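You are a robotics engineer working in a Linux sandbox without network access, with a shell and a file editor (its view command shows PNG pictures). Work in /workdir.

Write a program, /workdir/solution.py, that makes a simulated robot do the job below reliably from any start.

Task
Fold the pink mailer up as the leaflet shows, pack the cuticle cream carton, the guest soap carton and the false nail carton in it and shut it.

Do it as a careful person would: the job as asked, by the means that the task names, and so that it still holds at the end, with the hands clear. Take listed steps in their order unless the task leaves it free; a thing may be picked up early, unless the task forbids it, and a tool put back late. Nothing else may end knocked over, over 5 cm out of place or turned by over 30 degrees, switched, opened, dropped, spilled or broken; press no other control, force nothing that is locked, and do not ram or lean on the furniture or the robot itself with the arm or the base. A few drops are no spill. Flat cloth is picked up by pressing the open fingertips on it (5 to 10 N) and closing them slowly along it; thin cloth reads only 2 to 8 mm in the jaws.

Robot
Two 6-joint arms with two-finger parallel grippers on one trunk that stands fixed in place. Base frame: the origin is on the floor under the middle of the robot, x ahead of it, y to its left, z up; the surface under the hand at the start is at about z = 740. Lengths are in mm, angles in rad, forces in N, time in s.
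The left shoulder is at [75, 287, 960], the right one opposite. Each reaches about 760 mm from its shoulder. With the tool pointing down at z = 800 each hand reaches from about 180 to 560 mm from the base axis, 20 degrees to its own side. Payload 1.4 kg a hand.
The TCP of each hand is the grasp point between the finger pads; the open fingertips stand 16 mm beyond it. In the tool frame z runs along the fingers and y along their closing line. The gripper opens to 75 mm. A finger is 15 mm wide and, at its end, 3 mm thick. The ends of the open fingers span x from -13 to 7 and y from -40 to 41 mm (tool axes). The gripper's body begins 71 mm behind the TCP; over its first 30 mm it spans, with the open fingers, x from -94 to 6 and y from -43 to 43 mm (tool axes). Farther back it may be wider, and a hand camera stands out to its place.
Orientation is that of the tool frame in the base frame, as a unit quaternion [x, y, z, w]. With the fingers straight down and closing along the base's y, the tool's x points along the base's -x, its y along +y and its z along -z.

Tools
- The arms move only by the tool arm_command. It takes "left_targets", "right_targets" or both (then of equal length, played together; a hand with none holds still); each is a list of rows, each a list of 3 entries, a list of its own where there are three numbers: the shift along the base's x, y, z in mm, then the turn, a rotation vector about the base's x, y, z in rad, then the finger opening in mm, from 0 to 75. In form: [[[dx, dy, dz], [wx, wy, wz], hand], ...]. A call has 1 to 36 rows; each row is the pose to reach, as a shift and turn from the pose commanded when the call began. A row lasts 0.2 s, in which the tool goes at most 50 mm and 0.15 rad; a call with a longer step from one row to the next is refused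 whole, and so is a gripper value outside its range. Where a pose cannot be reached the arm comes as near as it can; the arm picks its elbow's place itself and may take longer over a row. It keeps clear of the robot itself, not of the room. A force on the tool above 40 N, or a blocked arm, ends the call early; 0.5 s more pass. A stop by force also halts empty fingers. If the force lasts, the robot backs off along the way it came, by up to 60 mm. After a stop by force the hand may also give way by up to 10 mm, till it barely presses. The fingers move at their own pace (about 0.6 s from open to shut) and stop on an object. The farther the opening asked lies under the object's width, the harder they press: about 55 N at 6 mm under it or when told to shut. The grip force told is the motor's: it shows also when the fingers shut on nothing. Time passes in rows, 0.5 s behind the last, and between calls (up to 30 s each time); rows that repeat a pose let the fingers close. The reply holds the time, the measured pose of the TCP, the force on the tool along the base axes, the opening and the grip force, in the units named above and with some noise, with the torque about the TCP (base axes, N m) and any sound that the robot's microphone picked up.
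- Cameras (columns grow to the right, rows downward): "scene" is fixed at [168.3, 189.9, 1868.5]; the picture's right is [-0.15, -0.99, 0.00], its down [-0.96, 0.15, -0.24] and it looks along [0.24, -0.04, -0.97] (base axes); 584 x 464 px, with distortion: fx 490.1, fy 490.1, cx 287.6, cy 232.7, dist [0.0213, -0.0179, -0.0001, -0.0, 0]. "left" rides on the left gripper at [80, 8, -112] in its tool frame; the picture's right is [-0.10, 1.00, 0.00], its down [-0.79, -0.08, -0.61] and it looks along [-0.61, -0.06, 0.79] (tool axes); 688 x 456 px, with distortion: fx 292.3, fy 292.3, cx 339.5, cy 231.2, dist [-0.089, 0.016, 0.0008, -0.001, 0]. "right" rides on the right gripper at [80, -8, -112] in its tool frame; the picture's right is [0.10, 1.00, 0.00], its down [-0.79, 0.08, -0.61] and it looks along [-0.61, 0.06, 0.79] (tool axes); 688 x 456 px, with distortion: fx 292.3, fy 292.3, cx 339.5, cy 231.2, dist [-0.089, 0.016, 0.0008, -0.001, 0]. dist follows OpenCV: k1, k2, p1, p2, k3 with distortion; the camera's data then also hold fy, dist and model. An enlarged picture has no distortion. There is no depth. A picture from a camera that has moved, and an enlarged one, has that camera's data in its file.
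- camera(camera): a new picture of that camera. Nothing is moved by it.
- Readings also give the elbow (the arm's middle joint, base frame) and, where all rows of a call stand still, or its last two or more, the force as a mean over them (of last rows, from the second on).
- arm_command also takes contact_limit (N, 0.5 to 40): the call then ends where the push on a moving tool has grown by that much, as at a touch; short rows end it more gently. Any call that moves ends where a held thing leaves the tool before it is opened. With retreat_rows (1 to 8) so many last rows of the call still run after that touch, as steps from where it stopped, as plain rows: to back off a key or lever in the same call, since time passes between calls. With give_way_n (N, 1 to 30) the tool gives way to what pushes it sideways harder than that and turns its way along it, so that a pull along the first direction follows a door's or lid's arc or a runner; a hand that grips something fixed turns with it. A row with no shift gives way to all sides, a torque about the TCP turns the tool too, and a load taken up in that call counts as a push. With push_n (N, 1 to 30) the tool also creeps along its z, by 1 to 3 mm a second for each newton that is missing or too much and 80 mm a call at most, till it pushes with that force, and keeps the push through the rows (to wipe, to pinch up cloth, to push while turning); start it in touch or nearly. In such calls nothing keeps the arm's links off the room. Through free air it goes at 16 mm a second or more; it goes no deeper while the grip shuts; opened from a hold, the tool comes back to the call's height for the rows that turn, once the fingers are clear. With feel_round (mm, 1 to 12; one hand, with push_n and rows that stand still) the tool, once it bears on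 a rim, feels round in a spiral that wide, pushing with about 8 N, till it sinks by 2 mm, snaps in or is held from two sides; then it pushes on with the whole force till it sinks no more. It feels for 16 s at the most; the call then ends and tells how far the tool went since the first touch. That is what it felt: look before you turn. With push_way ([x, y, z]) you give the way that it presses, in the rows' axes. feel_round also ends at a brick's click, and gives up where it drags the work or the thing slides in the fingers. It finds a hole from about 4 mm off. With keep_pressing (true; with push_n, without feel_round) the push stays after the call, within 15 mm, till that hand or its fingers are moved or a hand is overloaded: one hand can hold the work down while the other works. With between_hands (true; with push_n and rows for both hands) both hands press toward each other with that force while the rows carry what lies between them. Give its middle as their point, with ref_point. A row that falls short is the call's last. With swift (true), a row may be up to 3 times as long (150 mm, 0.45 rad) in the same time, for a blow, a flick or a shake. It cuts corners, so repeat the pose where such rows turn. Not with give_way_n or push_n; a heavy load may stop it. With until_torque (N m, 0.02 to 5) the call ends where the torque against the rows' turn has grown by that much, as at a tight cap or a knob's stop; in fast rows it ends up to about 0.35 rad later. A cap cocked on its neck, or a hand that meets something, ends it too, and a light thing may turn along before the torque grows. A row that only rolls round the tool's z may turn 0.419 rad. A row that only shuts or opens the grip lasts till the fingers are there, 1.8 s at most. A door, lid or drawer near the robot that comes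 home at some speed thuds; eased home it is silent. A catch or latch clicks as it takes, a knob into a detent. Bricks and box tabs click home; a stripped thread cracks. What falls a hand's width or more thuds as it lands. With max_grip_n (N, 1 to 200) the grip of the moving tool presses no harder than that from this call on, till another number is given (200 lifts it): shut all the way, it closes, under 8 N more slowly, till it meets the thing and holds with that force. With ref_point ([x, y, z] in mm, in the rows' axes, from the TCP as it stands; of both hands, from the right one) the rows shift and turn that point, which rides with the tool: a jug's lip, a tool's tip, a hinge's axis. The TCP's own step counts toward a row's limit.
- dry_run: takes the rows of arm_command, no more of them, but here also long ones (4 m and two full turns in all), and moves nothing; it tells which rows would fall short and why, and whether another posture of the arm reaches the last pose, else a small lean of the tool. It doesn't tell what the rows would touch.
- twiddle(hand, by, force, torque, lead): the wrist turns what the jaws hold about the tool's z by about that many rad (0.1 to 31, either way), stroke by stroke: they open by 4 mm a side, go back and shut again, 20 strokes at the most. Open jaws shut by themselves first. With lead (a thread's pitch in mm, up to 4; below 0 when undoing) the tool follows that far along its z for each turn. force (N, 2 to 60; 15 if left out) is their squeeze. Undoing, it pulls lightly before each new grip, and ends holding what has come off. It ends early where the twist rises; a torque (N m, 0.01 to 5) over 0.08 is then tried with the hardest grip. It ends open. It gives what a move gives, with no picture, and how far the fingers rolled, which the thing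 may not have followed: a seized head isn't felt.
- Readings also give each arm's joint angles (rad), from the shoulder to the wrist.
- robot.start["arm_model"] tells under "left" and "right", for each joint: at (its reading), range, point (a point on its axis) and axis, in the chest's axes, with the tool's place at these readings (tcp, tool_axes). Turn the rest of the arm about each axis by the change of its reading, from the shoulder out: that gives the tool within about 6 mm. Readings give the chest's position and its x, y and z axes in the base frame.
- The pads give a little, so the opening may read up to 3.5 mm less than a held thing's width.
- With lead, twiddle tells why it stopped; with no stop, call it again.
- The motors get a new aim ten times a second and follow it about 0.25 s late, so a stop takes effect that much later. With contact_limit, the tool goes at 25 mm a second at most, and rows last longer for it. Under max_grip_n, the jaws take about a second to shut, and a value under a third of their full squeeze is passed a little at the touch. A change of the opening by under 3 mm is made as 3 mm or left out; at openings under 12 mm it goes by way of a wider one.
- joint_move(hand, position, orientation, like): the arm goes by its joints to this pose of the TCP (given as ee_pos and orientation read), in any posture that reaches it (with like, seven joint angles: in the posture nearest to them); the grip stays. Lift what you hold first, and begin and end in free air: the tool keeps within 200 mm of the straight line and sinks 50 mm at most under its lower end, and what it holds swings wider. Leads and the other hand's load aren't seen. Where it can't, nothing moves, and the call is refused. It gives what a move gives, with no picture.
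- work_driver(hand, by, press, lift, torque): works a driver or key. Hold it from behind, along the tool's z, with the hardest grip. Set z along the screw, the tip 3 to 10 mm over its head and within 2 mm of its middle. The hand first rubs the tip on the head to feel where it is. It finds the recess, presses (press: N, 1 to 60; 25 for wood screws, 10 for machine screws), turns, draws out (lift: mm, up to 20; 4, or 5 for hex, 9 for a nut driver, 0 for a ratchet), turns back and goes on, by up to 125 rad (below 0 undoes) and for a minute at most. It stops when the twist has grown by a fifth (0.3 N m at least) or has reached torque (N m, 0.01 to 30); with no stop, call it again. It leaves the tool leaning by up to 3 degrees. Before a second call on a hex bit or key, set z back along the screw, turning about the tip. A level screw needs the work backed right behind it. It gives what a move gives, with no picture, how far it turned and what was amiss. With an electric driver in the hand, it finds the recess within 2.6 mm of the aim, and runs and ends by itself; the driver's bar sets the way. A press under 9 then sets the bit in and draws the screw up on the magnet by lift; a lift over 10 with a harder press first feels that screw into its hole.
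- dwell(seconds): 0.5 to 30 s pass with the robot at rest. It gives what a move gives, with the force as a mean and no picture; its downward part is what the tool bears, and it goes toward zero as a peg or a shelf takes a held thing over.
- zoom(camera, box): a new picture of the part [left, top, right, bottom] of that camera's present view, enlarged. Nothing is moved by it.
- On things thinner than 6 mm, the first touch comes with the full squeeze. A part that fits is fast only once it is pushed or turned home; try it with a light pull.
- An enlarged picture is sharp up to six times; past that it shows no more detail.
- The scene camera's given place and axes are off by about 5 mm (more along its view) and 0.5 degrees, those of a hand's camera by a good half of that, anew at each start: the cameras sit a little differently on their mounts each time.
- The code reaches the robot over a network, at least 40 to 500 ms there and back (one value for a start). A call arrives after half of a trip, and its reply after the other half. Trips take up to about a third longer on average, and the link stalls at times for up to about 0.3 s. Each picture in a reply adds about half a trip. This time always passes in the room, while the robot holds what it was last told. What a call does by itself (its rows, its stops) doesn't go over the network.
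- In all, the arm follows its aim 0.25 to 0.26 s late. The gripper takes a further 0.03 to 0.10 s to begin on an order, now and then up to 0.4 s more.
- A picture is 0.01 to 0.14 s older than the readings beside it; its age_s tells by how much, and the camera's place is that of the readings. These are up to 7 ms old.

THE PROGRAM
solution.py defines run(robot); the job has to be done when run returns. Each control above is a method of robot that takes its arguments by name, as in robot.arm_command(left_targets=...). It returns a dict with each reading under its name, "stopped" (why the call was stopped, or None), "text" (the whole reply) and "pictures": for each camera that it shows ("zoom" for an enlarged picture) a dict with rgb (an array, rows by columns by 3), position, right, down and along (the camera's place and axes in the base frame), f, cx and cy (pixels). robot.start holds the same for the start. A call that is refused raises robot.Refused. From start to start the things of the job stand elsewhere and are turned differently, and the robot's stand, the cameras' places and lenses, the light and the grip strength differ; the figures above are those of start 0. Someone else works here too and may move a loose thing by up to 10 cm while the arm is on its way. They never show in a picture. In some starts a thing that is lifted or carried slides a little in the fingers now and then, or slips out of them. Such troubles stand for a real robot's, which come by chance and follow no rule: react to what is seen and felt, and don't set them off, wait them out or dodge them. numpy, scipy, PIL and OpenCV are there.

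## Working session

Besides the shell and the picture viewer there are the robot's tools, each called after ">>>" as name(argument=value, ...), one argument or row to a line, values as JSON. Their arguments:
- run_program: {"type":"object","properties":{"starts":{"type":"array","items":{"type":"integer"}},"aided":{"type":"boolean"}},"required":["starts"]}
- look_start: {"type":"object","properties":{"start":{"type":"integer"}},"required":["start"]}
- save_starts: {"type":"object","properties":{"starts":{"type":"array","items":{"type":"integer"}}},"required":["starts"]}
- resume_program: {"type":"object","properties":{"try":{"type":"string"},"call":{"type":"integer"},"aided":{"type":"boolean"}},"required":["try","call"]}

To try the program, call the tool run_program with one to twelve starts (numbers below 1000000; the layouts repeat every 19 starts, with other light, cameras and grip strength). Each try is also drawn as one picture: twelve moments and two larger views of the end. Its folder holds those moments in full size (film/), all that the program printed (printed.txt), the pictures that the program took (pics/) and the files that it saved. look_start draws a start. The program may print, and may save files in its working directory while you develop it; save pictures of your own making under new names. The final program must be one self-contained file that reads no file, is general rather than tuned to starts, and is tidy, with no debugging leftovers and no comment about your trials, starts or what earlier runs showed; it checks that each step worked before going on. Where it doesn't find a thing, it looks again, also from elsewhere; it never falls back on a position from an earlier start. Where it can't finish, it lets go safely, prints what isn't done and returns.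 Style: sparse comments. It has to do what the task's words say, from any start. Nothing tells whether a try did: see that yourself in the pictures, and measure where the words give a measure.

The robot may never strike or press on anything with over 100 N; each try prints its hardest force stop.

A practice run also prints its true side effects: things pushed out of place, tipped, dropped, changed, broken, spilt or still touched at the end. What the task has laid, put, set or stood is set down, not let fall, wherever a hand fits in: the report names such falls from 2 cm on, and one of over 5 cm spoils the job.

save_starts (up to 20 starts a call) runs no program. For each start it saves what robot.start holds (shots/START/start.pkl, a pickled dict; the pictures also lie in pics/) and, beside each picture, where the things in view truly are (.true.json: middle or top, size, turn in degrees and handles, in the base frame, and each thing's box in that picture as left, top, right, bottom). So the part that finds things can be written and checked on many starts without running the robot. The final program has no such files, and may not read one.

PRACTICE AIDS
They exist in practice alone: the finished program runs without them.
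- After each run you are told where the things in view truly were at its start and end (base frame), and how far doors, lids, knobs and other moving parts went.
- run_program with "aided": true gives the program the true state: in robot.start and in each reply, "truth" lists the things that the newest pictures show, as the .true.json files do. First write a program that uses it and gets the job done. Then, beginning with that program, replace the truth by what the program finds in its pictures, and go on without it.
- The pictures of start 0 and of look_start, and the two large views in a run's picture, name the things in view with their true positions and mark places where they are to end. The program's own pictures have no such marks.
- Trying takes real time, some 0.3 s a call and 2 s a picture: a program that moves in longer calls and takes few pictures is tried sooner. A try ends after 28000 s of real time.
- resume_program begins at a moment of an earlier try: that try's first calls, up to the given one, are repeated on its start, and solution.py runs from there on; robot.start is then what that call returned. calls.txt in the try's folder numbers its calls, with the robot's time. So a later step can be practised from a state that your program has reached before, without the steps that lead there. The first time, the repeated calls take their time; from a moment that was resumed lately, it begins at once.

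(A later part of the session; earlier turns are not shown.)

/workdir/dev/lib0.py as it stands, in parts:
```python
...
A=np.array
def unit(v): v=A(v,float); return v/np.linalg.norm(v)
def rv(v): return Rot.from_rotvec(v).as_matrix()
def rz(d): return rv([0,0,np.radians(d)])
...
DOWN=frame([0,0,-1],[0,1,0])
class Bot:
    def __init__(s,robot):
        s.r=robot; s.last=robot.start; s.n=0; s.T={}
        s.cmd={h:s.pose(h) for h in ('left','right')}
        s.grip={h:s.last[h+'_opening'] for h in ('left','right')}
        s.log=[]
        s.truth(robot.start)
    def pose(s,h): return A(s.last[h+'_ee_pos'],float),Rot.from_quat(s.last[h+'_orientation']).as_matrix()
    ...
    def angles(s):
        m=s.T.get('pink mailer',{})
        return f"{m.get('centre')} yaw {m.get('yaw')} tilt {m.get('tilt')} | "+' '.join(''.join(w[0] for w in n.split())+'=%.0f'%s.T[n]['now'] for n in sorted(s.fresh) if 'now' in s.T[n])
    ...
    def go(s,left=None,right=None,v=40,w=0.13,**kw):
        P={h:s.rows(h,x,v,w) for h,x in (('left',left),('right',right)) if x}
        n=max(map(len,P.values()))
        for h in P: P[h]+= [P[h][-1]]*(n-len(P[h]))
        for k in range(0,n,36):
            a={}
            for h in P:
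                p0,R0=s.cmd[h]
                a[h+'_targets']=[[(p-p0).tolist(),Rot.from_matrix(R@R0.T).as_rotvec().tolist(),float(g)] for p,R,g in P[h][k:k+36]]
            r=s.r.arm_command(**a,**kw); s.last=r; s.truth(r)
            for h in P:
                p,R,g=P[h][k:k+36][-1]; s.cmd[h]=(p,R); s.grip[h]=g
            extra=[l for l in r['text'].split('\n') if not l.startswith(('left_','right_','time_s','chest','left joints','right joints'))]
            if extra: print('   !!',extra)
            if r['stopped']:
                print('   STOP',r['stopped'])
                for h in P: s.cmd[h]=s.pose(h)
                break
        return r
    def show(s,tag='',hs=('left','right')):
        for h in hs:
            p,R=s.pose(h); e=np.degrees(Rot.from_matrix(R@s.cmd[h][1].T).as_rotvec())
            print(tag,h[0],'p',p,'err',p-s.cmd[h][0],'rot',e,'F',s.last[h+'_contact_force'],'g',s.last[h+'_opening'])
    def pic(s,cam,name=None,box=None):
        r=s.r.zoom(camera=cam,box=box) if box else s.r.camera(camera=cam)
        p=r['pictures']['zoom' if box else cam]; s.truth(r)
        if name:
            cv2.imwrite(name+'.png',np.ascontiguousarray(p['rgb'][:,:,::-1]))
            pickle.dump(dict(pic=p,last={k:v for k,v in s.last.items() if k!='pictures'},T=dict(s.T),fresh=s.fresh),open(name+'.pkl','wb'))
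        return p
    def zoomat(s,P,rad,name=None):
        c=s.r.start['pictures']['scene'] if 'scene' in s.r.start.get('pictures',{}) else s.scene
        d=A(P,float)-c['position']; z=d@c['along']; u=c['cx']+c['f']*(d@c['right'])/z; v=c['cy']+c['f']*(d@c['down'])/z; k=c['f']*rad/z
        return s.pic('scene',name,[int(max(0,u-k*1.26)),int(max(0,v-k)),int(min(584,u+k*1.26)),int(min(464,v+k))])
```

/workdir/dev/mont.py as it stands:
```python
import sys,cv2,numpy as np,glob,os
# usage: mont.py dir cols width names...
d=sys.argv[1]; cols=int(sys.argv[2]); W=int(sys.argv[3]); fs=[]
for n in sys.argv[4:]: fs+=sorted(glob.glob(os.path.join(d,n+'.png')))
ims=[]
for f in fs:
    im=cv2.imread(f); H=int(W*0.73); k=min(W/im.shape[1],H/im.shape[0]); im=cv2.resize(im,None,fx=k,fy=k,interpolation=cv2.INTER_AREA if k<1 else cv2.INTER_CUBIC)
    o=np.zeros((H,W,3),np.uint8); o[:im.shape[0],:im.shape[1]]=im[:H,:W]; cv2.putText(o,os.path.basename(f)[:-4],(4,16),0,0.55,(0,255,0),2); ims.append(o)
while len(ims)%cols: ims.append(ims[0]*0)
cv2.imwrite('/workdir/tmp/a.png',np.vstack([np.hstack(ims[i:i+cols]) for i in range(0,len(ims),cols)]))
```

>>> run_program(
  starts=[0],
)

```text
start 0: the program ran to its end; ended at 14 s after 11 calls; force stops 0; side effects: none; picture: runs/004_start0/film.png
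truly, at the start (base frame, mm): pink mailer middle [381.0, 204.0, 741.0], turned -89.0 degrees; cuticle cream carton middle [433.0, -132.0, 753.0], turned 134.0 degrees; pink mailer top [385.0, 204.0, 743.0], turned -89.0 degrees; guest soap carton middle [389.0, -173.0, 752.0], turned 134.0 degrees; false nail carton middle [344.0, -216.0, 752.0], turned 134.0 degrees; gift tray middle [389.0, -173.0, 746.0], turned 134.0 degrees; pink mailer right front ear middle [301.0, 95.0, 741.0], turned to -0.0 degrees (shut 90.0, open 0.0); pink mailer right inner wall middle [384.0, 15.0, 741.0], turned to -0.0 degrees (shut 90.0, open 0.0); pink mailer front wall middle [299.0, 202.0, 741.0], turned to 0.0 degrees (shut 90.0, open 0.0); pink mailer right outer wall middle [383.0, 84.0, 741.0], turned to -0.0 degrees (shut 90.0, open 0.0); pink mailer right wall top middle [383.0, 49.0, 741.0], turned to -0.0 degrees (shut 90.0, open 0.0); pink mailer right back ear middle [464.0, 97.0, 741.0], turned to 0.0 degrees (shut 90.0, open 0.0); pink mailer left front ear middle [298.0, 310.0, 741.0], turned to -0.0 degrees (shut 90.0, open 0.0); pink mailer back wall middle [464.0, 205.0, 741.0], turned to -0.0 degrees (shut 90.0, open 0.0); pink mailer left outer wall middle [379.0, 324.0, 741.0], turned to -0.0 degrees (shut 90.0, open 0.0); pink mailer left wall top middle [379.0, 358.0, 741.0], turned to -0.0 degrees (shut 90.0, open 0.0)
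truly, at the end (base frame, mm): pink mailer middle [381.0, 204.0, 741.0], turned -89.0 degrees; cuticle cream carton middle [433.0, -132.0, 753.0], turned 134.0 degrees; pink mailer top [385.0, 204.0, 743.0], turned -89.0 degrees; guest soap carton middle [389.0, -173.0, 752.0], turned 134.0 degrees; false nail carton middle [344.0, -216.0, 752.0], turned 134.0 degrees; pink mailer front wall middle [299.0, 202.0, 741.0], turned to 0.0 degrees (shut 90.0, open 0.0); pink mailer right front ear middle [301.0, 95.0, 741.0], turned to -0.0 degrees (shut 90.0, open 0.0); pink mailer right outer wall middle [383.0, 84.0, 741.0], turned to -0.0 degrees (shut 90.0, open 0.0); pink mailer right wall top middle [383.0, 49.0, 741.0], turned to -0.0 degrees (shut 90.0, open 0.0); pink mailer back wall middle [464.0, 205.0, 741.0], turned to -0.0 degrees (shut 90.0, open 0.0); pink mailer right back ear middle [464.0, 97.0, 741.0], turned to 0.0 degrees (shut 90.0, open 0.0); pink mailer right inner wall middle [384.0, 15.0, 741.0], turned to -0.0 degrees (shut 90.0, open 0.0); pink mailer left front ear middle [298.0, 310.0, 741.0], turned to -0.0 degrees (shut 90.0, open 0.0); pink mailer left outer wall middle [379.0, 324.0, 741.0], turned to -0.0 degrees (shut 90.0, open 0.0); gift tray middle [389.0, -173.0, 746.0], turned 134.0 degrees; pink mailer left back ear middle [461.0, 312.0, 741.0], turned to 0.0 degrees (shut 90.0, open 0.0)
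truly, parts that move: pink mailer right front ear turns from 90 (shut) to 0 (open) degrees: -0 at the start, -0 to -0 on the way, -0 at the end; pink mailer right inner wall turns from 90 (shut) to 0 (open) degrees: -0 at the start, -0 to -0 on the way, -0 at the end; pink mailer front wall turns from 90 (shut) to 0 (open) degrees: 0 at the start, 0 to 0 on the way, 0 at the end; pink mailer right outer wall turns from 90 (shut) to 0 (open) degrees: -0 at the start, -0 to -0 on the way, -0 at the end; pink mailer right wall top turns from 90 (shut) to 0 (open) degrees: -0 at the start, -0 to -0 on the way, -0 at the end; pink mailer right back ear turns from 90 (shut) to 0 (open) degrees: 0 at the start, 0 to 0 on the way, 0 at the end; pink mailer left front ear turns from 90 (shut) to 0 (open) degrees: -0 at the start, -0 to -0 on the way, -0 at the end; pink mailer back wall turns from 90 (shut) to 0 (open) degrees: -0 at the start, -0 to -0 on the way, -0 at the end
 l p [331.9 153.8 801.9] err [1.9 3.8 1.9] rot [0.2 0.2 0.2] F [-0.5, 0.5, 1.6] g 0.0
 r p [328.3 -61.4 919.1] err [-1.7 -1.4 -0.9] rot [-0.7  0.7 -0.9] F [-1.4, -0.3, 0.0] g 74.9
 l p [331.8 153.9 801.9] err [1.8 3.9 1.9] rot [0.2 0.2 0.2] F [-1.0, 0.0, 1.0] g 0.0
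 r p [328.3 -60.9 919. ] err [-1.7 -0.9 -1. ] rot [-0.6  0.5 -0.6] F [-2.8, 0.6, 1.2] g 74.9
 l p [328.1 152.1 799.5] err [-1.9  2.1 -0.5] rot [0.6 0.4 1.7] F [2.8, -1.3, -2.0] g 0.0
 r p [328.6 -60.7 918.8] err [-1.4 -0.7 -1.2] rot [-0.6  0.4 -0.5] F [-1.3, 0.3, 0.2] g 74.9
 l p [329.  152.4 799.4] err [-1.   2.4 -0.6] rot [0.4 0.2 0.4] F [2.7, -2.0, -0.9] g 74.9
 r p [328.7 -60.7 918.9] err [-1.3 -0.7 -1.1] rot [-0.6  0.4 -0.5] F [-1.7, -0.7, 0.9] g 74.9
```

```bash
cd /workdir; python3 dev/mont.py runs/004_start0 3 600 's*'
```

```text
(no output)
```

View /workdir/tmp/a.png

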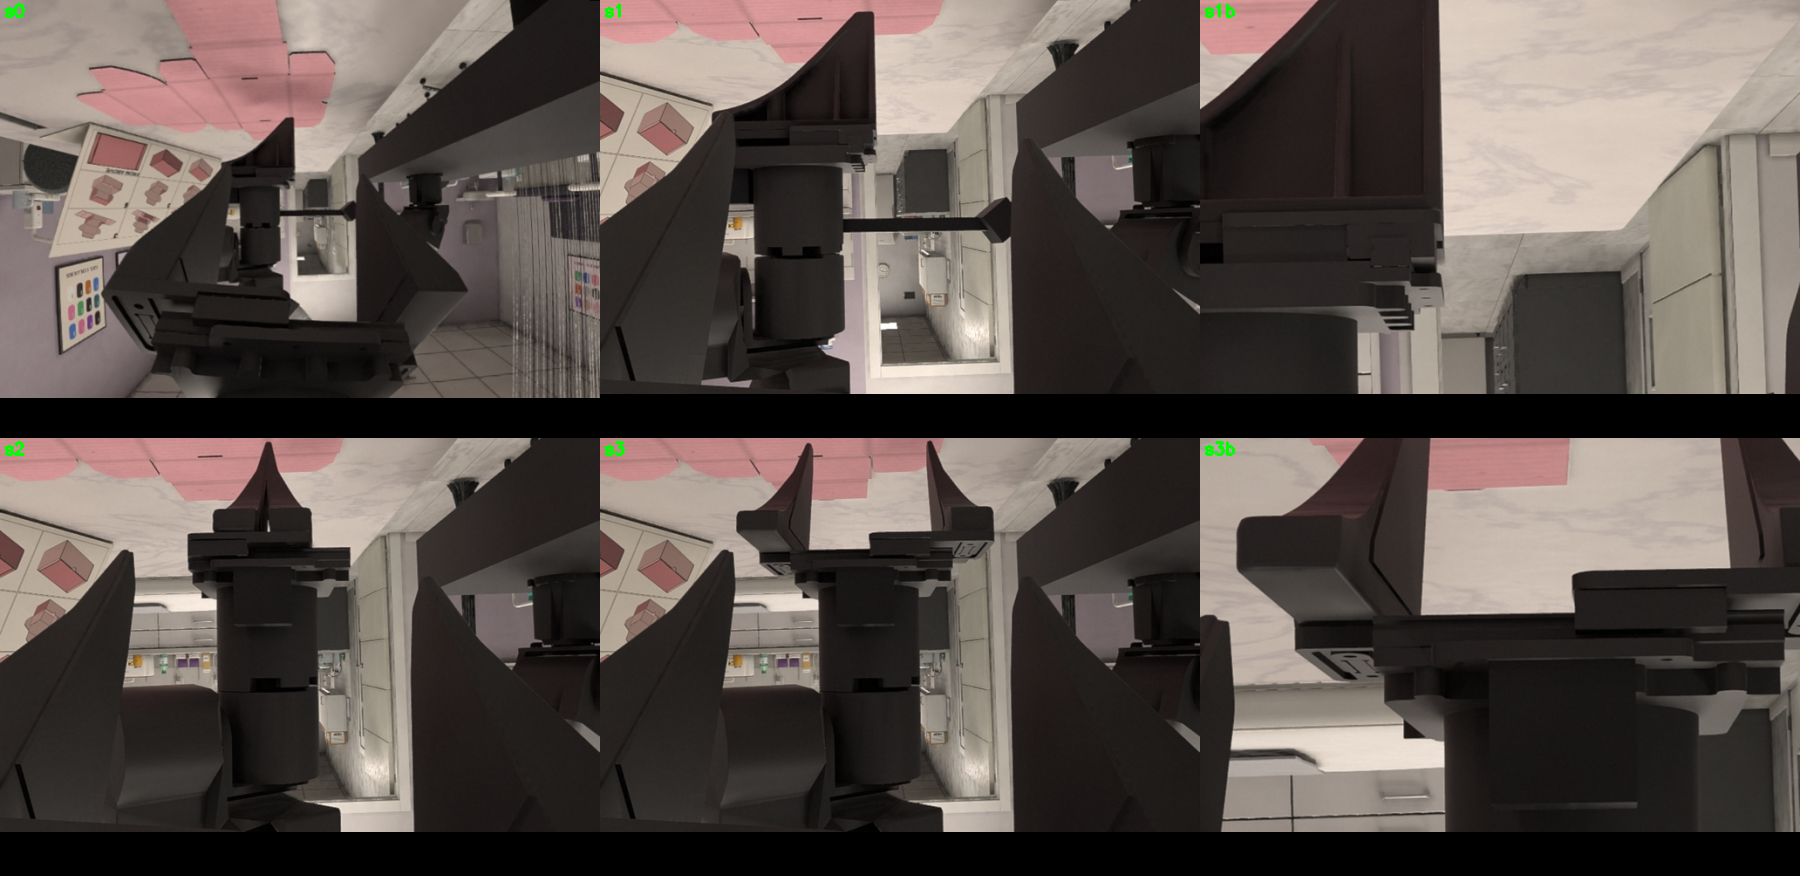

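```bash
cd /workdir
cat >> dev/lib0.py <<'EOF'
class Box:
    def __init__(s,c,yaw): s.c=A([c[0],c[1],740.]); s.R=rz(yaw+90)
    def p(s,x,y,z): return s.c+s.R@A([x,y,z],float)
TIP=A([0,0,16.])
def tcp(tip,R,off=TIP): return A(tip,float)-R@A(off,float)
def tilt(az,t,roll=0):
    # tool leaning t degrees toward azimuth az; roll 0: camera underneath/behind
    return rz(az)@rv([0,-np.radians(t),0])@DOWN@rz(roll)
EOF
cat > dev/e2.py <<'EOF'
def run(robot):
    b=Bot(robot); m=b.T['pink mailer']; B=Box(m['centre'],m['yaw'])
    Rr=tilt(70,25)
    Rl=tilt(-75,40,0)
    b.go(left=[(tcp(B.p(0,240,120),Rl),Rl,0)],right=[(tcp(B.p(0,0,150),Rr),Rr,0)]); b.show()
    b.go(left=[(tcp(B.p(0,240,20),Rl),Rl,0)],right=[(tcp(B.p(0,0,20),Rr),Rr,0)],v=20); b.show()
    for z in (10,4,-2,-8):
        b.go(left=[(tcp(B.p(0,240,z),Rl),Rl,0)]*2,right=[(tcp(B.p(0,0,z),Rr),Rr,0)]*2,v=5); b.show(str(z))
    b.pic('left','a0'); 
    for y,z in ((225,-6),(215,-6),(208,-6),(206,0),(204,6),(202,12),(195,20),(180,30)):
        b.go(left=[(tcp(B.p(0,y,z),Rl),Rl,0)],v=3); b.show(str((y,z)),['left'])
        b.pic('left',f'b{300-y}',[240,110,440,250]); print(b.angles())
    b.zoomat(B.p(0,100,0),150,'z1')
EOF
cat dev/lib0.py dev/e2.py > solution.py
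```

```text
(no output)
```

>>> run_program(
  starts=[0],
  aided=true,
)

```text
start 0: the program ran to its end; ended at 27 s after 24 calls; force stops 0; side effects: gift is still touched; picture: runs/005_start0/film.png
truly, at the start (base frame, mm): pink mailer middle [381.0, 204.0, 741.0], turned -89.0 degrees; cuticle cream carton middle [433.0, -132.0, 753.0], turned 134.0 degrees; pink mailer top [385.0, 204.0, 743.0], turned -89.0 degrees; guest soap carton middle [389.0, -173.0, 752.0], turned 134.0 degrees; false nail carton middle [344.0, -216.0, 752.0], turned 134.0 degrees; gift tray middle [389.0, -173.0, 746.0], turned 134.0 degrees; pink mailer right front ear middle [301.0, 95.0, 741.0], turned to -0.0 degrees (shut 90.0, open 0.0); pink mailer right inner wall middle [384.0, 15.0, 741.0], turned to -0.0 degrees (shut 90.0, open 0.0); pink mailer front wall middle [299.0, 202.0, 741.0], turned to 0.0 degrees (shut 90.0, open 0.0); pink mailer right outer wall middle [383.0, 84.0, 741.0], turned to -0.0 degrees (shut 90.0, open 0.0); pink mailer right wall top middle [383.0, 49.0, 741.0], turned to -0.0 degrees (shut 90.0, open 0.0); pink mailer right back ear middle [464.0, 97.0, 741.0], turned to 0.0 degrees (shut 90.0, open 0.0); pink mailer left front ear middle [298.0, 310.0, 741.0], turned to -0.0 degrees (shut 90.0, open 0.0); pink mailer back wall middle [464.0, 205.0, 741.0], turned to -0.0 degrees (shut 90.0, open 0.0); pink mailer left outer wall middle [379.0, 324.0, 741.0], turned to -0.0 degrees (shut 90.0, open 0.0); pink mailer left wall top middle [379.0, 358.0, 741.0], turned to -0.0 degrees (shut 90.0, open 0.0)
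truly, at the end (base frame, mm): pink mailer middle [381.0, 204.0, 741.0], turned -89.0 degrees; cuticle cream carton middle [433.0, -132.0, 753.0], turned 134.0 degrees; pink mailer top [385.0, 204.0, 743.0], turned -89.0 degrees; guest soap carton middle [389.0, -173.0, 752.0], turned 134.0 degrees; false nail carton middle [344.0, -216.0, 752.0], turned 134.0 degrees; pink mailer right outer wall middle [383.0, 84.0, 741.0], turned to 0.0 degrees (shut 90.0, open 0.0); pink mailer right front ear middle [301.0, 95.0, 741.0], turned to 0.0 degrees (shut 90.0, open 0.0); pink mailer left outer wall middle [380.0, 324.0, 741.0], turned to -0.0 degrees (shut 90.0, open 0.0); pink mailer right wall top middle [384.0, 49.0, 742.0], turned to -0.0 degrees (shut 90.0, open 0.0); pink mailer left front ear middle [298.0, 310.0, 742.0], turned to -0.0 degrees (shut 90.0, open 0.0); pink mailer left wall top middle [379.0, 359.0, 741.0], turned to 0.0 degrees (shut 90.0, open 0.0); pink mailer right back ear middle [464.0, 97.0, 741.0], turned to 0.0 degrees (shut 90.0, open 0.0); pink mailer front wall middle [299.0, 203.0, 741.0], turned to 0.0 degrees (shut 90.0, open 0.0); pink mailer left inner wall middle [378.0, 393.0, 741.0], turned to 0.0 degrees (shut 90.0, open 0.0); pink mailer back wall middle [464.0, 205.0, 741.0], turned to 0.0 degrees (shut 90.0, open 0.0); pink mailer right inner wall middle [384.0, 15.0, 741.0], turned to -0.0 degrees (shut 90.0, open 0.0)
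truly, parts that move: pink mailer right front ear turns from 90 (shut) to 0 (open) degrees: -0 at the start, -0 to -0 on the way, 0 at the end; pink mailer right inner wall turns from 90 (shut) to 0 (open) degrees: -0 at the start, -0 to -0 on the way, -0 at the end; pink mailer front wall turns from 90 (shut) to 0 (open) degrees: 0 at the start, 0 to 0 on the way, 0 at the end; pink mailer right outer wall turns from 90 (shut) to 0 (open) degrees: -0 at the start, -0 to -0 on the way, 0 at the end; pink mailer right wall top turns from 90 (shut) to 0 (open) degrees: -0 at the start, -0 to -0 on the way, -0 at the end; pink mailer right back ear turns from 90 (shut) to 0 (open) degrees: 0 at the start, 0 to 0 on the way, 0 at the end; pink mailer left front ear turns from 90 (shut) to 0 (open) degrees: -0 at the start, -0 to -0 on the way, -0 at the end; pink mailer back wall turns from 90 (shut) to 0 (open) degrees: -0 at the start, -0 to -0 on the way, 0 at the end
.0
10 l p [342.9 366.  797.4] err [-31.2 -87.9  35.1] rot [ 6.8  8.7 18.2] F [-0.2, -0.3, 2.0] g 0.0
10 r p [367.  150.  778.4] err [-11.7 -47.6  13.9] rot [ -2.6   3.3 -10. ] F [-1.6, -1.9, 1.0] g 0.0
4 l p [343.3 365.5 791.6] err [-30.8 -88.4  35.3] rot [ 6.8  8.6 18.1] F [-0.4, -0.1, 1.7] g 0.0
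4 r p [367.3 149.5 771.7] err [-11.4 -48.1  13.2] rot [ -2.3   3.2 -10.2] F [-0.2, -0.2, 1.3] g 0.0
-2 l p [343.5 365.7 784.8] err [-30.6 -88.2  34.5] rot [ 6.8  8.7 18.2] F [0.3, 0.0, 1.5] g 0.0
-2 r p [367.9 148.8 765.7] err [-10.8 -48.8  13.2] rot [ -2.7   3.2 -10.2] F [-4.9, -6.9, 4.6] g 0.0
-8 l p [343.5 365.6 779.7] err [-30.6 -88.3  35.4] rot [ 6.8  8.6 18.1] F [-0.8, -0.3, 2.4] g 0.0
-8 r p [367.7 148.3 764.4] err [-11.  -49.3  17.9] rot [ -2.5   3.6 -10.2] F [0.4, 1.3, 12.9] g 0.0
(225, -6) l p [343.  349.9 779.3] err [-31.4 -89.   33. ] rot [ 6.7  8.7 17.6] F [2.4, 2.0, -2.4] g 0.0
[381.0, 204.0, 741.0] yaw -89.0 tilt 0 | bw=0 fw=0 lfe=-0 liw=-0 low=-0 lwt=-0 rbe=0 rfe=0 riw=-0 row=0 rwt=-0
(215, -6) l p [343.7 340.2 780.1] err [-30.9 -88.7  33.8] rot [ 6.7  8.6 17.6] F [2.2, 0.5, -2.3] g 0.0
[381.0, 204.0, 741.0] yaw -89.0 tilt 0 | bw=0 fw=0 lfe=-0 liw=0 low=-0 lwt=-0 rbe=0 rfe=0 riw=-0 row=0 rwt=-0
(208, -6) l p [343.9 333.5 780.2] err [-30.8 -88.4  33.9] rot [ 6.5  8.6 17.6] F [3.5, 2.3, -1.1] g 0.0
[381.0, 204.0, 741.0] yaw -89.0 tilt 0 | bw=0 fw=0 lfe=-0 liw=0 low=-0 lwt=-0 rbe=0 rfe=0 riw=-0 row=0 rwt=-0
(206, 0) l p [345.6 331.4 786.6] err [-29.1 -88.5  34.3] rot [ 6.5  7.7 17.8] F [1.4, 1.7, -2.2] g 0.0
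[381.0, 204.0, 741.0] yaw -89.0 tilt 0 | bw=0 fw=0 lfe=-0 liw=0 low=-0 lwt=0 rbe=0 rfe=0 riw=-0 row=0 rwt=-0
(204, 6) l p [346.1 329.3 792. ] err [-28.7 -88.6  33.7] rot [ 6.5  7.8 17.7] F [1.3, 1.0, -1.5] g 0.0
[381.0, 204.0, 741.0] yaw -89.0 tilt 0 | bw=0 fw=0 lfe=-0 liw=0 low=-0 lwt=0 rbe=0 rfe=0 riw=-0 row=0 rwt=-0
(202, 12) l p [346.1 328.1 797.2] err [-28.7 -87.8  32.9] rot [ 6.4  7.9 17.6] F [0.5, 0.9, -3.1] g 0.0
[381.0, 204.0, 741.0] yaw -89.0 tilt 0 | bw=0 fw=0 lfe=-0 liw=0 low=-0 lwt=0 rbe=0 rfe=0 riw=-0 row=0 rwt=-0
(195, 20) l p [347.1 320.1 806. ] err [-27.8 -88.8  33.7] rot [ 6.4  7.8 17.6] F [1.5, 1.4, -2.2] g 0.0
[381.0, 204.0, 741.0] yaw -89.0 tilt 0 | bw=0 fw=0 lfe=-0 liw=0 low=-0 lwt=0 rbe=0 rfe=0 riw=-0 row=0 rwt=-0
(180, 30) l p [348.7 305.7 815.7] err [-26.5 -88.2  33.4] rot [ 6.2  7.8 17.6] F [1.3, 0.6, -2.1] g 0.0
[381.0, 204.0, 741.0] yaw -89.0 tilt 0 | bw=0 fw=0 lfe=-0 liw=0 low=-0 lwt=0 rbe=0 rfe=0 riw=-0 row=0 rwt=-0
```

```bash
cd /workdir; cat runs/005_start0/printed.txt | head -20; python3 dev/mont.py runs/005_start0 5 360 'a0' 'b75' 'b85' 'b9*' 'b1*' z1
```

```text
   !! ["right hand out of reach, approached as far as the arm can: row 9 (row 9: the arm can't take that pose from this posture; short by 16.0 mm and 0.052 rad)"]
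 l p [341.2 365.9 905.9] err [-32.9 -88.   33.6] rot [ 7.4  9.3 20.4] F [-1.7, -1.3, -0.7] g 0.0
 r p [371.2 155.4 916.9] err [ -7.5 -42.2  12.4] rot [ -0.7   2.4 -10.7] F [-1.6, -2.5, -0.5] g 0.0
 l p [343.9 366.6 806.9] err [-30.2 -87.3  34.6] rot [ 6.7  8.7 18.3] F [0.2, 0.3, 1.8] g 0.0
 r p [365.9 149.  788.6] err [-12.8 -48.6  14.1] rot [ -3.    3.4 -10.1] F [0.3, -0.2, 1.1] g 0.0
10 l p [342.9 366.  797.4] err [-31.2 -87.9  35.1] rot [ 6.8  8.7 18.2] F [-0.2, -0.3, 2.0] g 0.0
10 r p [367.  150.  778.4] err [-11.7 -47.6  13.9] rot [ -2.6   3.3 -10. ] F [-1.6, -1.9, 1.0] g 0.0
4 l p [343.3 365.5 791.6] err [-30.8 -88.4  35.3] rot [ 6.8  8.6 18.1] F [-0.4, -0.1, 1.7] g 0.0
4 r p [367.3 149.5 771.7] err [-11.4 -48.1  13.2] rot [ -2.3   3.2 -10.2] F [-0.2, -0.2, 1.3] g 0.0
-2 l p [343.5 365.7 784.8] err [-30.6 -88.2  34.5] rot [ 6.8  8.7 18.2] F [0.3, 0.0, 1.5] g 0.0
-2 r p [367.9 148.8 765.7] err [-10.8 -48.8  13.2] rot [ -2.7   3.2 -10.2] F [-4.9, -6.9, 4.6] g 0.0
-8 l p [343.5 365.6 779.7] err [-30.6 -88.3  35.4] rot [ 6.8  8.6 18.1] F [-0.8, -0.3, 2.4] g 0.0
-8 r p [367.7 148.3 764.4] err [-11.  -49.3  17.9] rot [ -2.5   3.6 -10.2] F [0.4, 1.3, 12.9] g 0.0
(225, -6) l p [343.  349.9 779.3] err [-31.4 -89.   33. ] rot [ 6.7  8.7 17.6] F [2.4, 2.0, -2.4] g 0.0
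[381.0, 204.0, 741.0] yaw -89.0 tilt 0 | bw=0 fw=0 lfe=-0 liw=-0 low=-0 lwt=-0 rbe=0 rfe=0 riw=-0 row=0 rwt=-0
(215, -6) l p [343.7 340.2 780.1] err [-30.9 -88.7  33.8] rot [ 6.7  8.6 17.6] F [2.2, 0.5, -2.3] g 0.0
[381.0, 204.0, 741.0] yaw -89.0 tilt 0 | bw=0 fw=0 lfe=-0 liw=0 low=-0 lwt=-0 rbe=0 rfe=0 riw=-0 row=0 rwt=-0
(208, -6) l p [343.9 333.5 780.2] err [-30.8 -88.4  33.9] rot [ 6.5  8.6 17.6] F [3.5, 2.3, -1.1] g 0.0
[381.0, 204.0, 741.0] yaw -89.0 tilt 0 | bw=0 fw=0 lfe=-0 liw=0 low=-0 lwt=-0 rbe=0 rfe=0 riw=-0 row=0 rwt=-0
(206, 0) l p [345.6 331.4 786.6] err [-29.1 -88.5  34.3] rot [ 6.5  7.7 17.8] F [1.4, 1.7, -2.2] g 0.0
```

View /workdir/tmp/a.png

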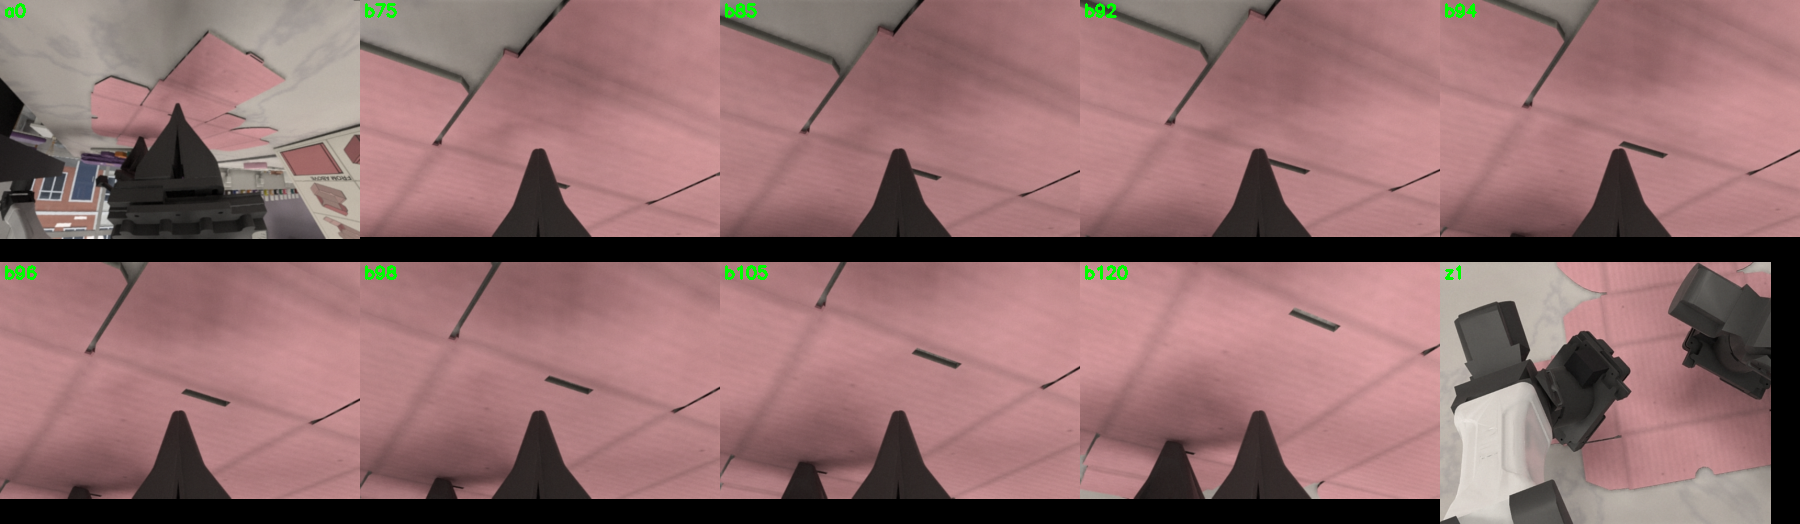

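```bash
cd /workdir; cat >> dev/lib0.py <<'EOF'
class Kin:
    def __init__(s,m,chest=(0,0,960)):
        k=[0,1,3,4,5,6]
        s.at=A(m['at'])[k]; s.rng=A(m['range'])[k]; s.pt=A(m['point'])[k]+A(chest); s.ax=A([unit(a) for a in A(m['axis'])[k]])
        s.tcp=A(m['tcp'])+A(chest); s.R0=Rot.from_matrix(A(m['tool_axes']).T).as_matrix()
        s.K=[A([[0,-a[2],a[1]],[a[2],0,-a[0]],[-a[1],a[0],0]]) for a in s.ax]
    def fk(s,q):
        R=np.eye(3); t=np.zeros(3); P=[]; W=[]
        for i in range(6):
            P.append(R@s.pt[i]+t); W.append(R@s.ax[i]); d=q[i]-s.at[i]
            Q=np.eye(3)+np.sin(d)*s.K[i]+(1-np.cos(d))*s.K[i]@s.K[i]
            t=t+R@(s.pt[i]-Q@s.pt[i]); R=R@Q
        return R@s.tcp+t,R@s.R0,A(P),A(W)
    def ik(s,p,R,q=None,it=40,lim=False):
        q=A(s.at if q is None else q,float)
        for _ in range(it):
            p1,R1,P,W=s.fk(q); e=np.r_[(p-p1)/200,Rot.from_matrix(R@R1.T).as_rotvec()]
            if np.linalg.norm(e)<1e-4: break
            J=np.c_[np.cross(W,p1-P)/200,W].T
            d=J.T@np.linalg.solve(J@J.T+1e-4*np.eye(6),e); q=q+d*min(1,0.4/np.abs(d).max())
            if lim: q=np.clip(q,s.rng[:,0],s.rng[:,1])
        return q,np.linalg.norm(e)
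    def margin(s,p,R,q=None):
        q,e=s.ik(p,R,q)
        return (-1. if e>1e-3 else min((q-s.rng[:,0]).min(),(s.rng[:,1]-q).min())),q
EOF
cat > tmp/k1.py <<'EOF'
exec(open('dev/lib0.py').read())
d=pickle.load(open('shots/0/start.pkl','rb'))
K={h:Kin(d['arm_model'][h]) for h in ('left','right')}
np.set_printoptions(precision=2)
print(K['left'].fk([-0.806, -0.002, 1.712, 1.433, 1.571, -0.789])[:2])
k=K['left']
# which tilts (az) are possible for the left hand at tip positions
for pos in [(380,200,745),(300,200,745),(380,0,745),(380,420,745),(500,200,745),(600,200,745),(380,200,850),(500,200,900),(250,100,745)]:
    print(pos)
    for t in (0,20,40,60):
        o=''
        for az in range(-180,180,30):
            ok=''
            for roll in (0,90,180,-90):
                R=tilt(az,t,roll); q0=k.at.copy(); 
                m,q=k.margin(tcp(pos,R),R,q0)
                if m<0:
                    q[5]=(q[5]+np.pi)%(2*np.pi)-np.pi; m,q=k.margin(tcp(pos,R),R,q)
                ok+={0:'0',90:'+',180:'B',-90:'-'}[roll] if m>0.03 else '.'
            o+=f' {az}:{ok}'
        print('  t',t,o)
EOF
python3 tmp/k1.py
```

```text
(array([ 203.08,  494.14, 1009.18]), array([[-1.  , -0.02, -0.  ],
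       [-0.02,  1.  , -0.  ],
       [ 0.  , -0.  , -1.  ]]))
(380, 200, 745)
  t 0  -180:.+B- -150:..B- -120:0.B- -90:0.B- -60:0..- -30:0+.- 0:0+.- 30:0+.. 60:0+B. 90:0+B. 120:.+B. 150:.+B-
  t 20  -180:.+B- -150:..B- -120:0.B- -90:0.B- -60:0..- -30:0+.- 0:0+.- 30:0+.. 60:0+B. 90:0+B. 120:.+B. 150:.+B-
  t 40  -180:.... -150:.+B- -120:..B- -90:0.B- -60:0..- -30:0+.- 0:0+.- 30:0+B. 60:0+B. 90:.+B. 120:.+B- 150:....
  t 60  -180:.... -150:.... -120:..B- -90:0.B- -60:0..- -30:0... 0:0+.. 30:0+B. 60:0+B. 90:.... 120:.... 150:....
(300, 200, 745)
  t 0  -180:.+B- -150:..B- -120:0.B- -90:0.B- -60:0..- -30:0+.- 0:0+.- 30:0+.. 60:0+B. 90:0+B. 120:.+B. 150:.+B-
  t 20  -180:.+B- -150:..B- -120:0.B- -90:0.B- -60:0..- -30:0+.- 0:0+.- 30:0+B. 60:0+B. 90:.+B. 120:.+B- 150:.+B-
  t 40  -180:.+B- -150:.+B- -120:..B- -90:0.B- -60:0.B- -30:0..- 0:0+.. 30:0+B. 60:0+B. 90:.+B. 120:.+B- 150:.+B-
  t 60  -180:.... -150:.+.. -120:..B- -90:0.B- -60:0.B- -30:.... 0:.+.. 30:0+B. 60:.+B. 90:.+B- 120:.... 150:....
(380, 0, 745)
  t 0  -180:..B- -150:0.B- -120:0.B- -90:0..- -60:0+.- -30:0+.- 0:0+.. 30:0+B. 60:0+B. 90:.+B. 120:.+B- 150:.+B-
  t 20  -180:.... -150:0.B- -120:0.B- -90:0..- -60:0+.- -30:0+.- 0:0+.. 30:0+B. 60:0+B. 90:.... 120:...- 150:.+..
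  t 40  -180:.... -150:.... -120:0.B- -90:0..- -60:0+.- -30:0+.- 0:0+.. 30:0+B. 60:..B. 90:.... 120:.... 150:....
  t 60  -180:.... -150:.... -120:0.B- -90:0..- -60:0+.- -30:0+.- 0:0+.. 30:0+B. 60:.... 90:.... 120:.... 150:....
(380, 420, 745)
  t 0  -180:.+B- -150:.+B- -120:..B- -90:0.B- -60:0.B- -30:0..- 0:0+.- 30:0+.- 60:0+.. 90:0+B. 120:0+B. 150:.+B.
  t 20  -180:.+B- -150:.+B- -120:..B- -90:0.B- -60:0.B- -30:0.B- 0:0+.- 30:0+.- 60:0+.. 90:0+B. 120:0+B. 150:.+B.
  t 40  -180:.... -150:.... -120:.+.. -90:..B- -60:0.B- -30:0.B- 0:0+.- 30:0+.- 60:0+.. 90:0+B. 120:.+B. 150:.+B.
  t 60  -180:.... -150:.... -120:.... -90:.... -60:0.B- -30:0.B- 0:0..- 30:0... 60:0+.. 90:0+B. 120:.+B. 150:....
(500, 200, 745)
  t 0  -180:.+B- -150:..B- -120:0.B- -90:0.B- -60:0..- -30:0+.- 0:0+.- 30:0+.. 60:0+B. 90:0+B. 120:.+B. 150:.+B-
  t 20  -180:.... -150:.... -120:0.B- -90:0.B- -60:0..- -30:0+.- 0:0+.- 30:0+.. 60:0+B. 90:0+B. 120:.... 150:....
  t 40  -180:.... -150:.... -120:.... -90:0.B- -60:0..- -30:0+.- 0:0+.- 30:0+.. 60:0+B. 90:.... 120:.... 150:....
  t 60  -180:.... -150:.... -120:.... -90:0.B- -60:0..- -30:0+.- 0:0+.- 30:0+.. 60:0+B. 90:.... 120:.... 150:....
(600, 200, 745)
  t 0  -180:.... -150:.... -120:.... -90:.... -60:.... -30:.... 0:.... 30:.... 60:.... 90:.... 120:.... 150:....
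  t 20  -180:.... -150:.... -120:.... -90:.... -60:0..- -30:0+.- 0:0+.- 30:0+.. 60:0.B. 90:.... 120:.... 150:....
  t 40  -180:.... -150:.... -120:.... -90:.... -60:0..- -30:0+.- 0:0+.- 30:0+.. 60:0.B. 90:.... 120:.... 150:....
  t 60  -180:.... -150:.... -120:.... -90:.... -60:0..- -30:0+.- 0:0+.- 30:0+.. 60:0.B. 90:.... 120:.... 150:....
(380, 200, 850)
  t 0  -180:.+B- -150:..B- -120:0.B- -90:0.B- -60:0..- -30:0+.- 0:0+.- 30:0+.. 60:0+B. 90:0+B. 120:.+B. 150:.+B-
  t 20  -180:.+B- -150:..B- -120:0.B- -90:0.B- -60:0..- -30:0+.- 0:0+.- 30:0+.. 60:0+B. 90:0+B. 120:.+B. 150:.+B-
  t 40  -180:.... -150:.... -120:..B- -90:0.B- -60:0..- -30:0+.- 0:0+.- 30:0+B. 60:0+B. 90:.+B. 120:.... 150:....
  t 60  -180:.... -150:.... -120:.... -90:0.B- -60:0..- -30:0..- 0:0+.. 30:0+B. 60:0+B. 90:.... 120:.... 150:....
(500, 200, 900)
  t 0  -180:.+.- -150:...- -120:0.B. -90:0.B. -60:0... -30:.+.- 0:.+.- 30:.+.. 60:0.B. 90:0.B. 120:..B. 150:.+.-
  t 20  -180:.... -150:.... -120:.... -90:0.B- -60:0..- -30:0+.- 0:0+.- 30:0+.. 60:0+B. 90:0... 120:.... 150:....
  t 40  -180:.... -150:.... -120:.... -90:0.B- -60:0..- -30:0+.- 0:0+.- 30:0+.. 60:0+B. 90:.... 120:.... 150:....
  t 60  -180:.... -150:.... -120:.... -90:0.B- -60:0..- -30:0+.- 0:0+.- 30:0+.. 60:0+B. 90:.... 120:.... 150:....
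(250, 100, 745)
  t 0  -180:..B- -150:0.B- -120:0.B- -90:0..- -60:0+.- -30:0+.- 0:0+.. 30:0+B. 60:0+B. 90:.+B. 120:.+B- 150:.+B-
  t 20  -180:..B- -150:0.B- -120:0.B- -90:0..- -60:0+.- -30:0+.- 0:0+B. 30:0+B. 60:0+B. 90:.+B. 120:.+B- 150:.+B-
  t 40  -180:.+B- -150:..B- -120:0.B- -90:0.B- -60:0..- -30:0+.. 0:0+B. 30:0+B. 60:.+B. 90:.+B- 120:.+B- 150:.+B-
  t 60  -180:.... -150:..B- -120:0.B- -90:0.B- -60:.... -30:.... 0:0+B. 30:.+B. 60:.+B- 90:.... 120:.... 150:....
```

```bash
cd /workdir; python3 - <<'EOF'
s=open('dev/lib0.py').read()
s=s.replace("""        s.log=[]
""","""        s.K={h:Kin(m) for h,m in (robot.start.get('arm_model') or pickle.load(open('/workdir/shots/0/start.pkl','rb'))['arm_model']).items()}
""")
s=s.replace("""        for k in range(0,n,36):
""","""        for h in P:
            q=A(s.last[h+'_joint angles'])[[0,1,3,4,5,6]]; mm=9
            for i,(p,R,g) in enumerate(P[h]):
                m,q=s.K[h].margin(p,R,q)
                if m<0: raise RuntimeError(f'{h} row {i}/{n} unreachable {p} q={np.round(q,2).tolist()}')
        for k in range(0,n,36):
""")
s=s.replace("if r['stopped']:","if r['stopped'] or any('out of reach' in l for l in extra):")
open('dev/lib0.py','w').write(s)
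EOF
cat > dev/e2.py <<'EOF'
def run(robot):
    b=Bot(robot); m=b.T['pink mailer']; B=Box(m['centre'],m['yaw'])
    Rr=tilt(60,35)
    Rl=tilt(-65,35,0)
    b.go(left=[(tcp(B.p(0,240,120),Rl),Rl,0)]); 
    b.go(right=[(tcp(B.p(0,0,80),Rr),Rr,0)]); b.show()
    b.go(left=[(tcp(B.p(0,240,15),Rl),Rl,0)],right=[(tcp(B.p(0,0,15),Rr),Rr,0)],v=20); b.show()
    for z in (6,0,-4):
        b.go(left=[(tcp(B.p(0,240,z),Rl),Rl,0)]*2,right=[(tcp(B.p(0,0,z+3),Rr),Rr,0)]*2,v=5); b.show(str(z))
    b.pic('left','a0'); 
    for y,z in ((225,-3),(215,-3),(208,-3),(206,2),(204,8),(202,14),(195,20),(180,30)):
        b.go(left=[(tcp(B.p(0,y,z),Rl),Rl,0)],v=3); b.show(str((y,z)),['left'])
        b.pic('left',f'b{400-y}',[240,110,440,250]); print(b.angles())
    b.zoomat(B.p(0,100,0),150,'z1')
EOF
cat dev/lib0.py dev/e2.py > solution.py
```

```text
(no output)
```

>>> run_program(
  starts=[0],
  aided=true,
)

```text
start 0: the program ran to its end; ended at 28 s after 24 calls; force stops 0; side effects: gift is still touched; picture: runs/006_start0/film.png
truly, at the start (base frame, mm): pink mailer middle [381.0, 204.0, 741.0], turned -89.0 degrees; cuticle cream carton middle [433.0, -132.0, 753.0], turned 134.0 degrees; pink mailer top [385.0, 204.0, 743.0], turned -89.0 degrees; guest soap carton middle [389.0, -173.0, 752.0], turned 134.0 degrees; false nail carton middle [344.0, -216.0, 752.0], turned 134.0 degrees; gift tray middle [389.0, -173.0, 746.0], turned 134.0 degrees; pink mailer right front ear middle [301.0, 95.0, 741.0], turned to -0.0 degrees (shut 90.0, open 0.0); pink mailer right inner wall middle [384.0, 15.0, 741.0], turned to -0.0 degrees (shut 90.0, open 0.0); pink mailer front wall middle [299.0, 202.0, 741.0], turned to 0.0 degrees (shut 90.0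, open 0.0); pink mailer right outer wall middle [383.0, 84.0, 741.0], turned to -0.0 degrees (shut 90.0, open 0.0); pink mailer right wall top middle [383.0, 49.0, 741.0], turned to -0.0 degrees (shut 90.0, open 0.0); pink mailer right back ear middle [464.0, 97.0, 741.0], turned to 0.0 degrees (shut 90.0, open 0.0); pink mailer left front ear middle [298.0, 310.0, 741.0], turned to -0.0 degrees (shut 90.0, open 0.0); pink mailer back wall middle [464.0, 205.0, 741.0], turned to -0.0 degrees (shut 90.0, open 0.0); pink mailer left outer wall middle [379.0, 324.0, 741.0], turned to -0.0 degrees (shut 90.0, open 0.0); pink mailer left wall top middle [379.0, 358.0, 741.0], turned to -0.0 degrees (shut 90.0, open 0.0)
truly, at the end (base frame, mm): pink mailer middle [384.0, 208.0, 741.0], turned -89.0 degrees; cuticle cream carton middle [433.0, -132.0, 753.0], turned 134.0 degrees; pink mailer top [388.0, 208.0, 743.0], turned -89.0 degrees; guest soap carton middle [389.0, -173.0, 752.0], turned 134.0 degrees; false nail carton middle [344.0, -216.0, 752.0], turned 134.0 degrees; pink mailer left inner wall middle [382.0, 397.0, 742.0], turned to -0.1 degrees (shut 90.0, open 0.0); pink mailer left wall top middle [382.0, 363.0, 742.0], turned to -0.1 degrees (shut 90.0, open 0.0); pink mailer left outer wall middle [383.0, 328.0, 742.0], turned to 0.1 degrees (shut 90.0, open 0.0); pink mailer front wall middle [301.0, 207.0, 742.0], turned to 0.0 degrees (shut 90.0, open 0.0); pink mailer back wall middle [467.0, 209.0, 742.0], turned to 0.0 degrees (shut 90.0, open 0.0); pink mailer right outer wall middle [386.0, 88.0, 742.0], turned to 0.0 degrees (shut 90.0, open 0.0); pink mailer left front ear middle [301.0, 314.0, 742.0], turned to 0.0 degrees (shut 90.0,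 open 0.0); pink mailer right front ear middle [304.0, 99.0, 742.0], turned to 0.0 degrees (shut 90.0, open 0.0); pink mailer right back ear middle [467.0, 101.0, 742.0], turned to 0.0 degrees (shut 90.0, open 0.0); pink mailer left back ear middle [464.0, 316.0, 742.0], turned to 0.0 degrees (shut 90.0, open 0.0); pink mailer right inner wall middle [387.0, 19.0, 742.0], turned to -0.0 degrees (shut 90.0, open 0.0)
truly, parts that move: pink mailer right front ear turns from 90 (shut) to 0 (open) degrees: -0 at the start, -0 to -0 on the way, 0 at the end; pink mailer right inner wall turns from 90 (shut) to 0 (open) degrees: -0 at the start, -0 to -0 on the way, -0 at the end; pink mailer front wall turns from 90 (shut) to 0 (open) degrees: 0 at the start, 0 to 0 on the way, 0 at the end; pink mailer right outer wall turns from 90 (shut) to 0 (open) degrees: -0 at the start, -0 to -0 on the way, 0 at the end; pink mailer right wall top turns from 90 (shut) to 0 (open) degrees: -0 at the start, -0 to -0 on the way, -0 at the end; pink mailer right back ear turns from 90 (shut) to 0 (open) degrees: 0 at the start, 0 to 0 on the way, 0 at the end; pink mailer left front ear turns from 90 (shut) to 0 (open) degrees: -0 at the start, -0 to -0 on the way, 0 at the end; pink mailer back wall turns from 90 (shut) to 0 (open) degrees: -0 at the start, -0 to -0 on the way, 0 at the end
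3] g 0.0
 r p [371.5 192.8 834.8] err [-4.9 -3.3  1.7] rot [-0.7  1.  -1.2] F [-3.1, -4.5, 0.0] g 0.0
 l p [369.9 452.1 769.4] err [-3.  -0.2  1.3] rot [0.3 0.8 0.3] F [0.2, 0.3, 1.5] g 0.0
 r p [374.5 194.1 772.2] err [-1.9 -2.   4.1] rot [-0.4  0.1 -0.5] F [-0.8, 0.8, 2.7] g 0.0
6 l p [370.9 452.9 759.4] err [-2.   0.6  0.3] rot [0.5 0.5 0.2] F [-0.2, 0.0, 2.5] g 0.0
6 r p [375.1 194.3 769. ] err [-1.3 -1.8  6.9] rot [-0.4  0.1 -0.5] F [-4.6, -6.3, 7.3] g 0.0
0 l p [371.  452.8 755.4] err [-1.9  0.5  2.3] rot [0.5 0.5 0.2] F [-2.4, -1.1, 7.5] g 0.0
0 r p [375.6 195.5 767. ] err [-0.8 -0.6 10.9] rot [-0.1 -0.1 -0.6] F [-5.4, -7.0, 14.7] g 0.0
-4 l p [371.3 452.9 754.5] err [-1.6  0.6  5.4] rot [0.1 0.5 0.4] F [-3.1, 1.2, 13.2] g 0.0
-4 r p [376.8 197.8 766.1] err [ 0.4  1.7 14. ] rot [ 0.3 -0.3 -0.5] F [-5.9, -7.7, 19.6] g 0.0
(225, -3) l p [371.  449.6 754.1] err [-2.2 12.3  4. ] rot [2.7 0.4 0.2] F [-6.0, 10.6, 20.7] g 0.0
[384.0, 207.0, 741.0] yaw -89.0 tilt 0 | bw=0 fw=0 lbe=0 lfe=0 liw=0 low=0 lwt=0 rbe=0 rfe=0 row=0 rwt=-0
(215, -3) l p [369.9 447.2 753.6] err [-3.5 19.9  3.5] rot [5.  1.1 0.2] F [-6.1, 12.3, 23.6] g 0.0
[384.0, 207.0, 741.0] yaw -89.0 tilt 0 | bw=0 fw=0 lbe=0 lfe=0 liw=-0 low=0 lwt=0 rbe=0 rfe=0 row=0 rwt=-0
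(208, -3) l p [370.  445.9 753.3] err [-3.5 25.6  3.2] rot [6.5 1.4 0.3] F [-7.3, 14.2, 26.0] g 0.0
[384.0, 207.0, 741.0] yaw -89.0 tilt 0 | bw=0 fw=0 lbe=0 lfe=0 liw=-0 low=0 lwt=0 rbe=0 rfe=0 row=0 rwt=-0
(206, 2) l p [371.4 446.5 755.4] err [-2.1 28.2  0.3] rot [7.5 0.8 0.2] F [-4.7, 14.1, 16.1] g 0.0
[384.0, 208.0, 741.0] yaw -89.0 tilt 0 | bw=0 fw=0 lbe=0 lfe=0 liw=-0 low=0 lwt=0 rbe=0 rfe=0 row=0 rwt=-0
(204, 8) l p [374.3 434.  758. ] err [ 0.7 17.7 -3.1] rot [ 5.2 -0.1 -0.4] F [0.7, 6.4, 0.5] g 0.0
[384.0, 208.0, 741.0] yaw -89.0 tilt 0 | bw=0 fw=0 lbe=0 lfe=0 liw=-0 low=0 lwt=-0 rbe=0 rfe=0 row=0 rwt=-0
(202, 14) l p [372.7 417.2 765.5] err [-0.9  2.9 -1.6] rot [ 1.  -0.1 -0.3] F [0.4, 1.9, -2.0] g 0.0
[384.0, 208.0, 741.0] yaw -89.0 tilt 0 | bw=0 fw=0 lbe=0 lfe=0 liw=-0 low=0 lwt=-0 rbe=0 rfe=0 row=0 rwt=-0
(195, 20) l p [373.3 410.5 771.5] err [-0.4  3.2 -1.6] rot [ 0.8 -0.  -0.2] F [1.3, 2.1, -2.1] g 0.0
[384.0, 208.0, 741.0] yaw -89.0 tilt 0 | bw=0 fw=0 lbe=0 lfe=0 liw=-0 low=0 lwt=-0 rbe=0 rfe=0 row=0 rwt=-0
(180, 30) l p [372.2 393.6 780.6] err [-1.8  1.3 -2.5] rot [ 0.6  0.5 -0.3] F [2.3, 2.1, -1.8] g 0.0
[384.0, 208.0, 741.0] yaw -89.0 tilt 0 | bw=0 fw=0 lbe=0 lfe=0 liw=-0 low=0 lwt=-0 rbe=0 rfe=0 row=0 rwt=-0
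```

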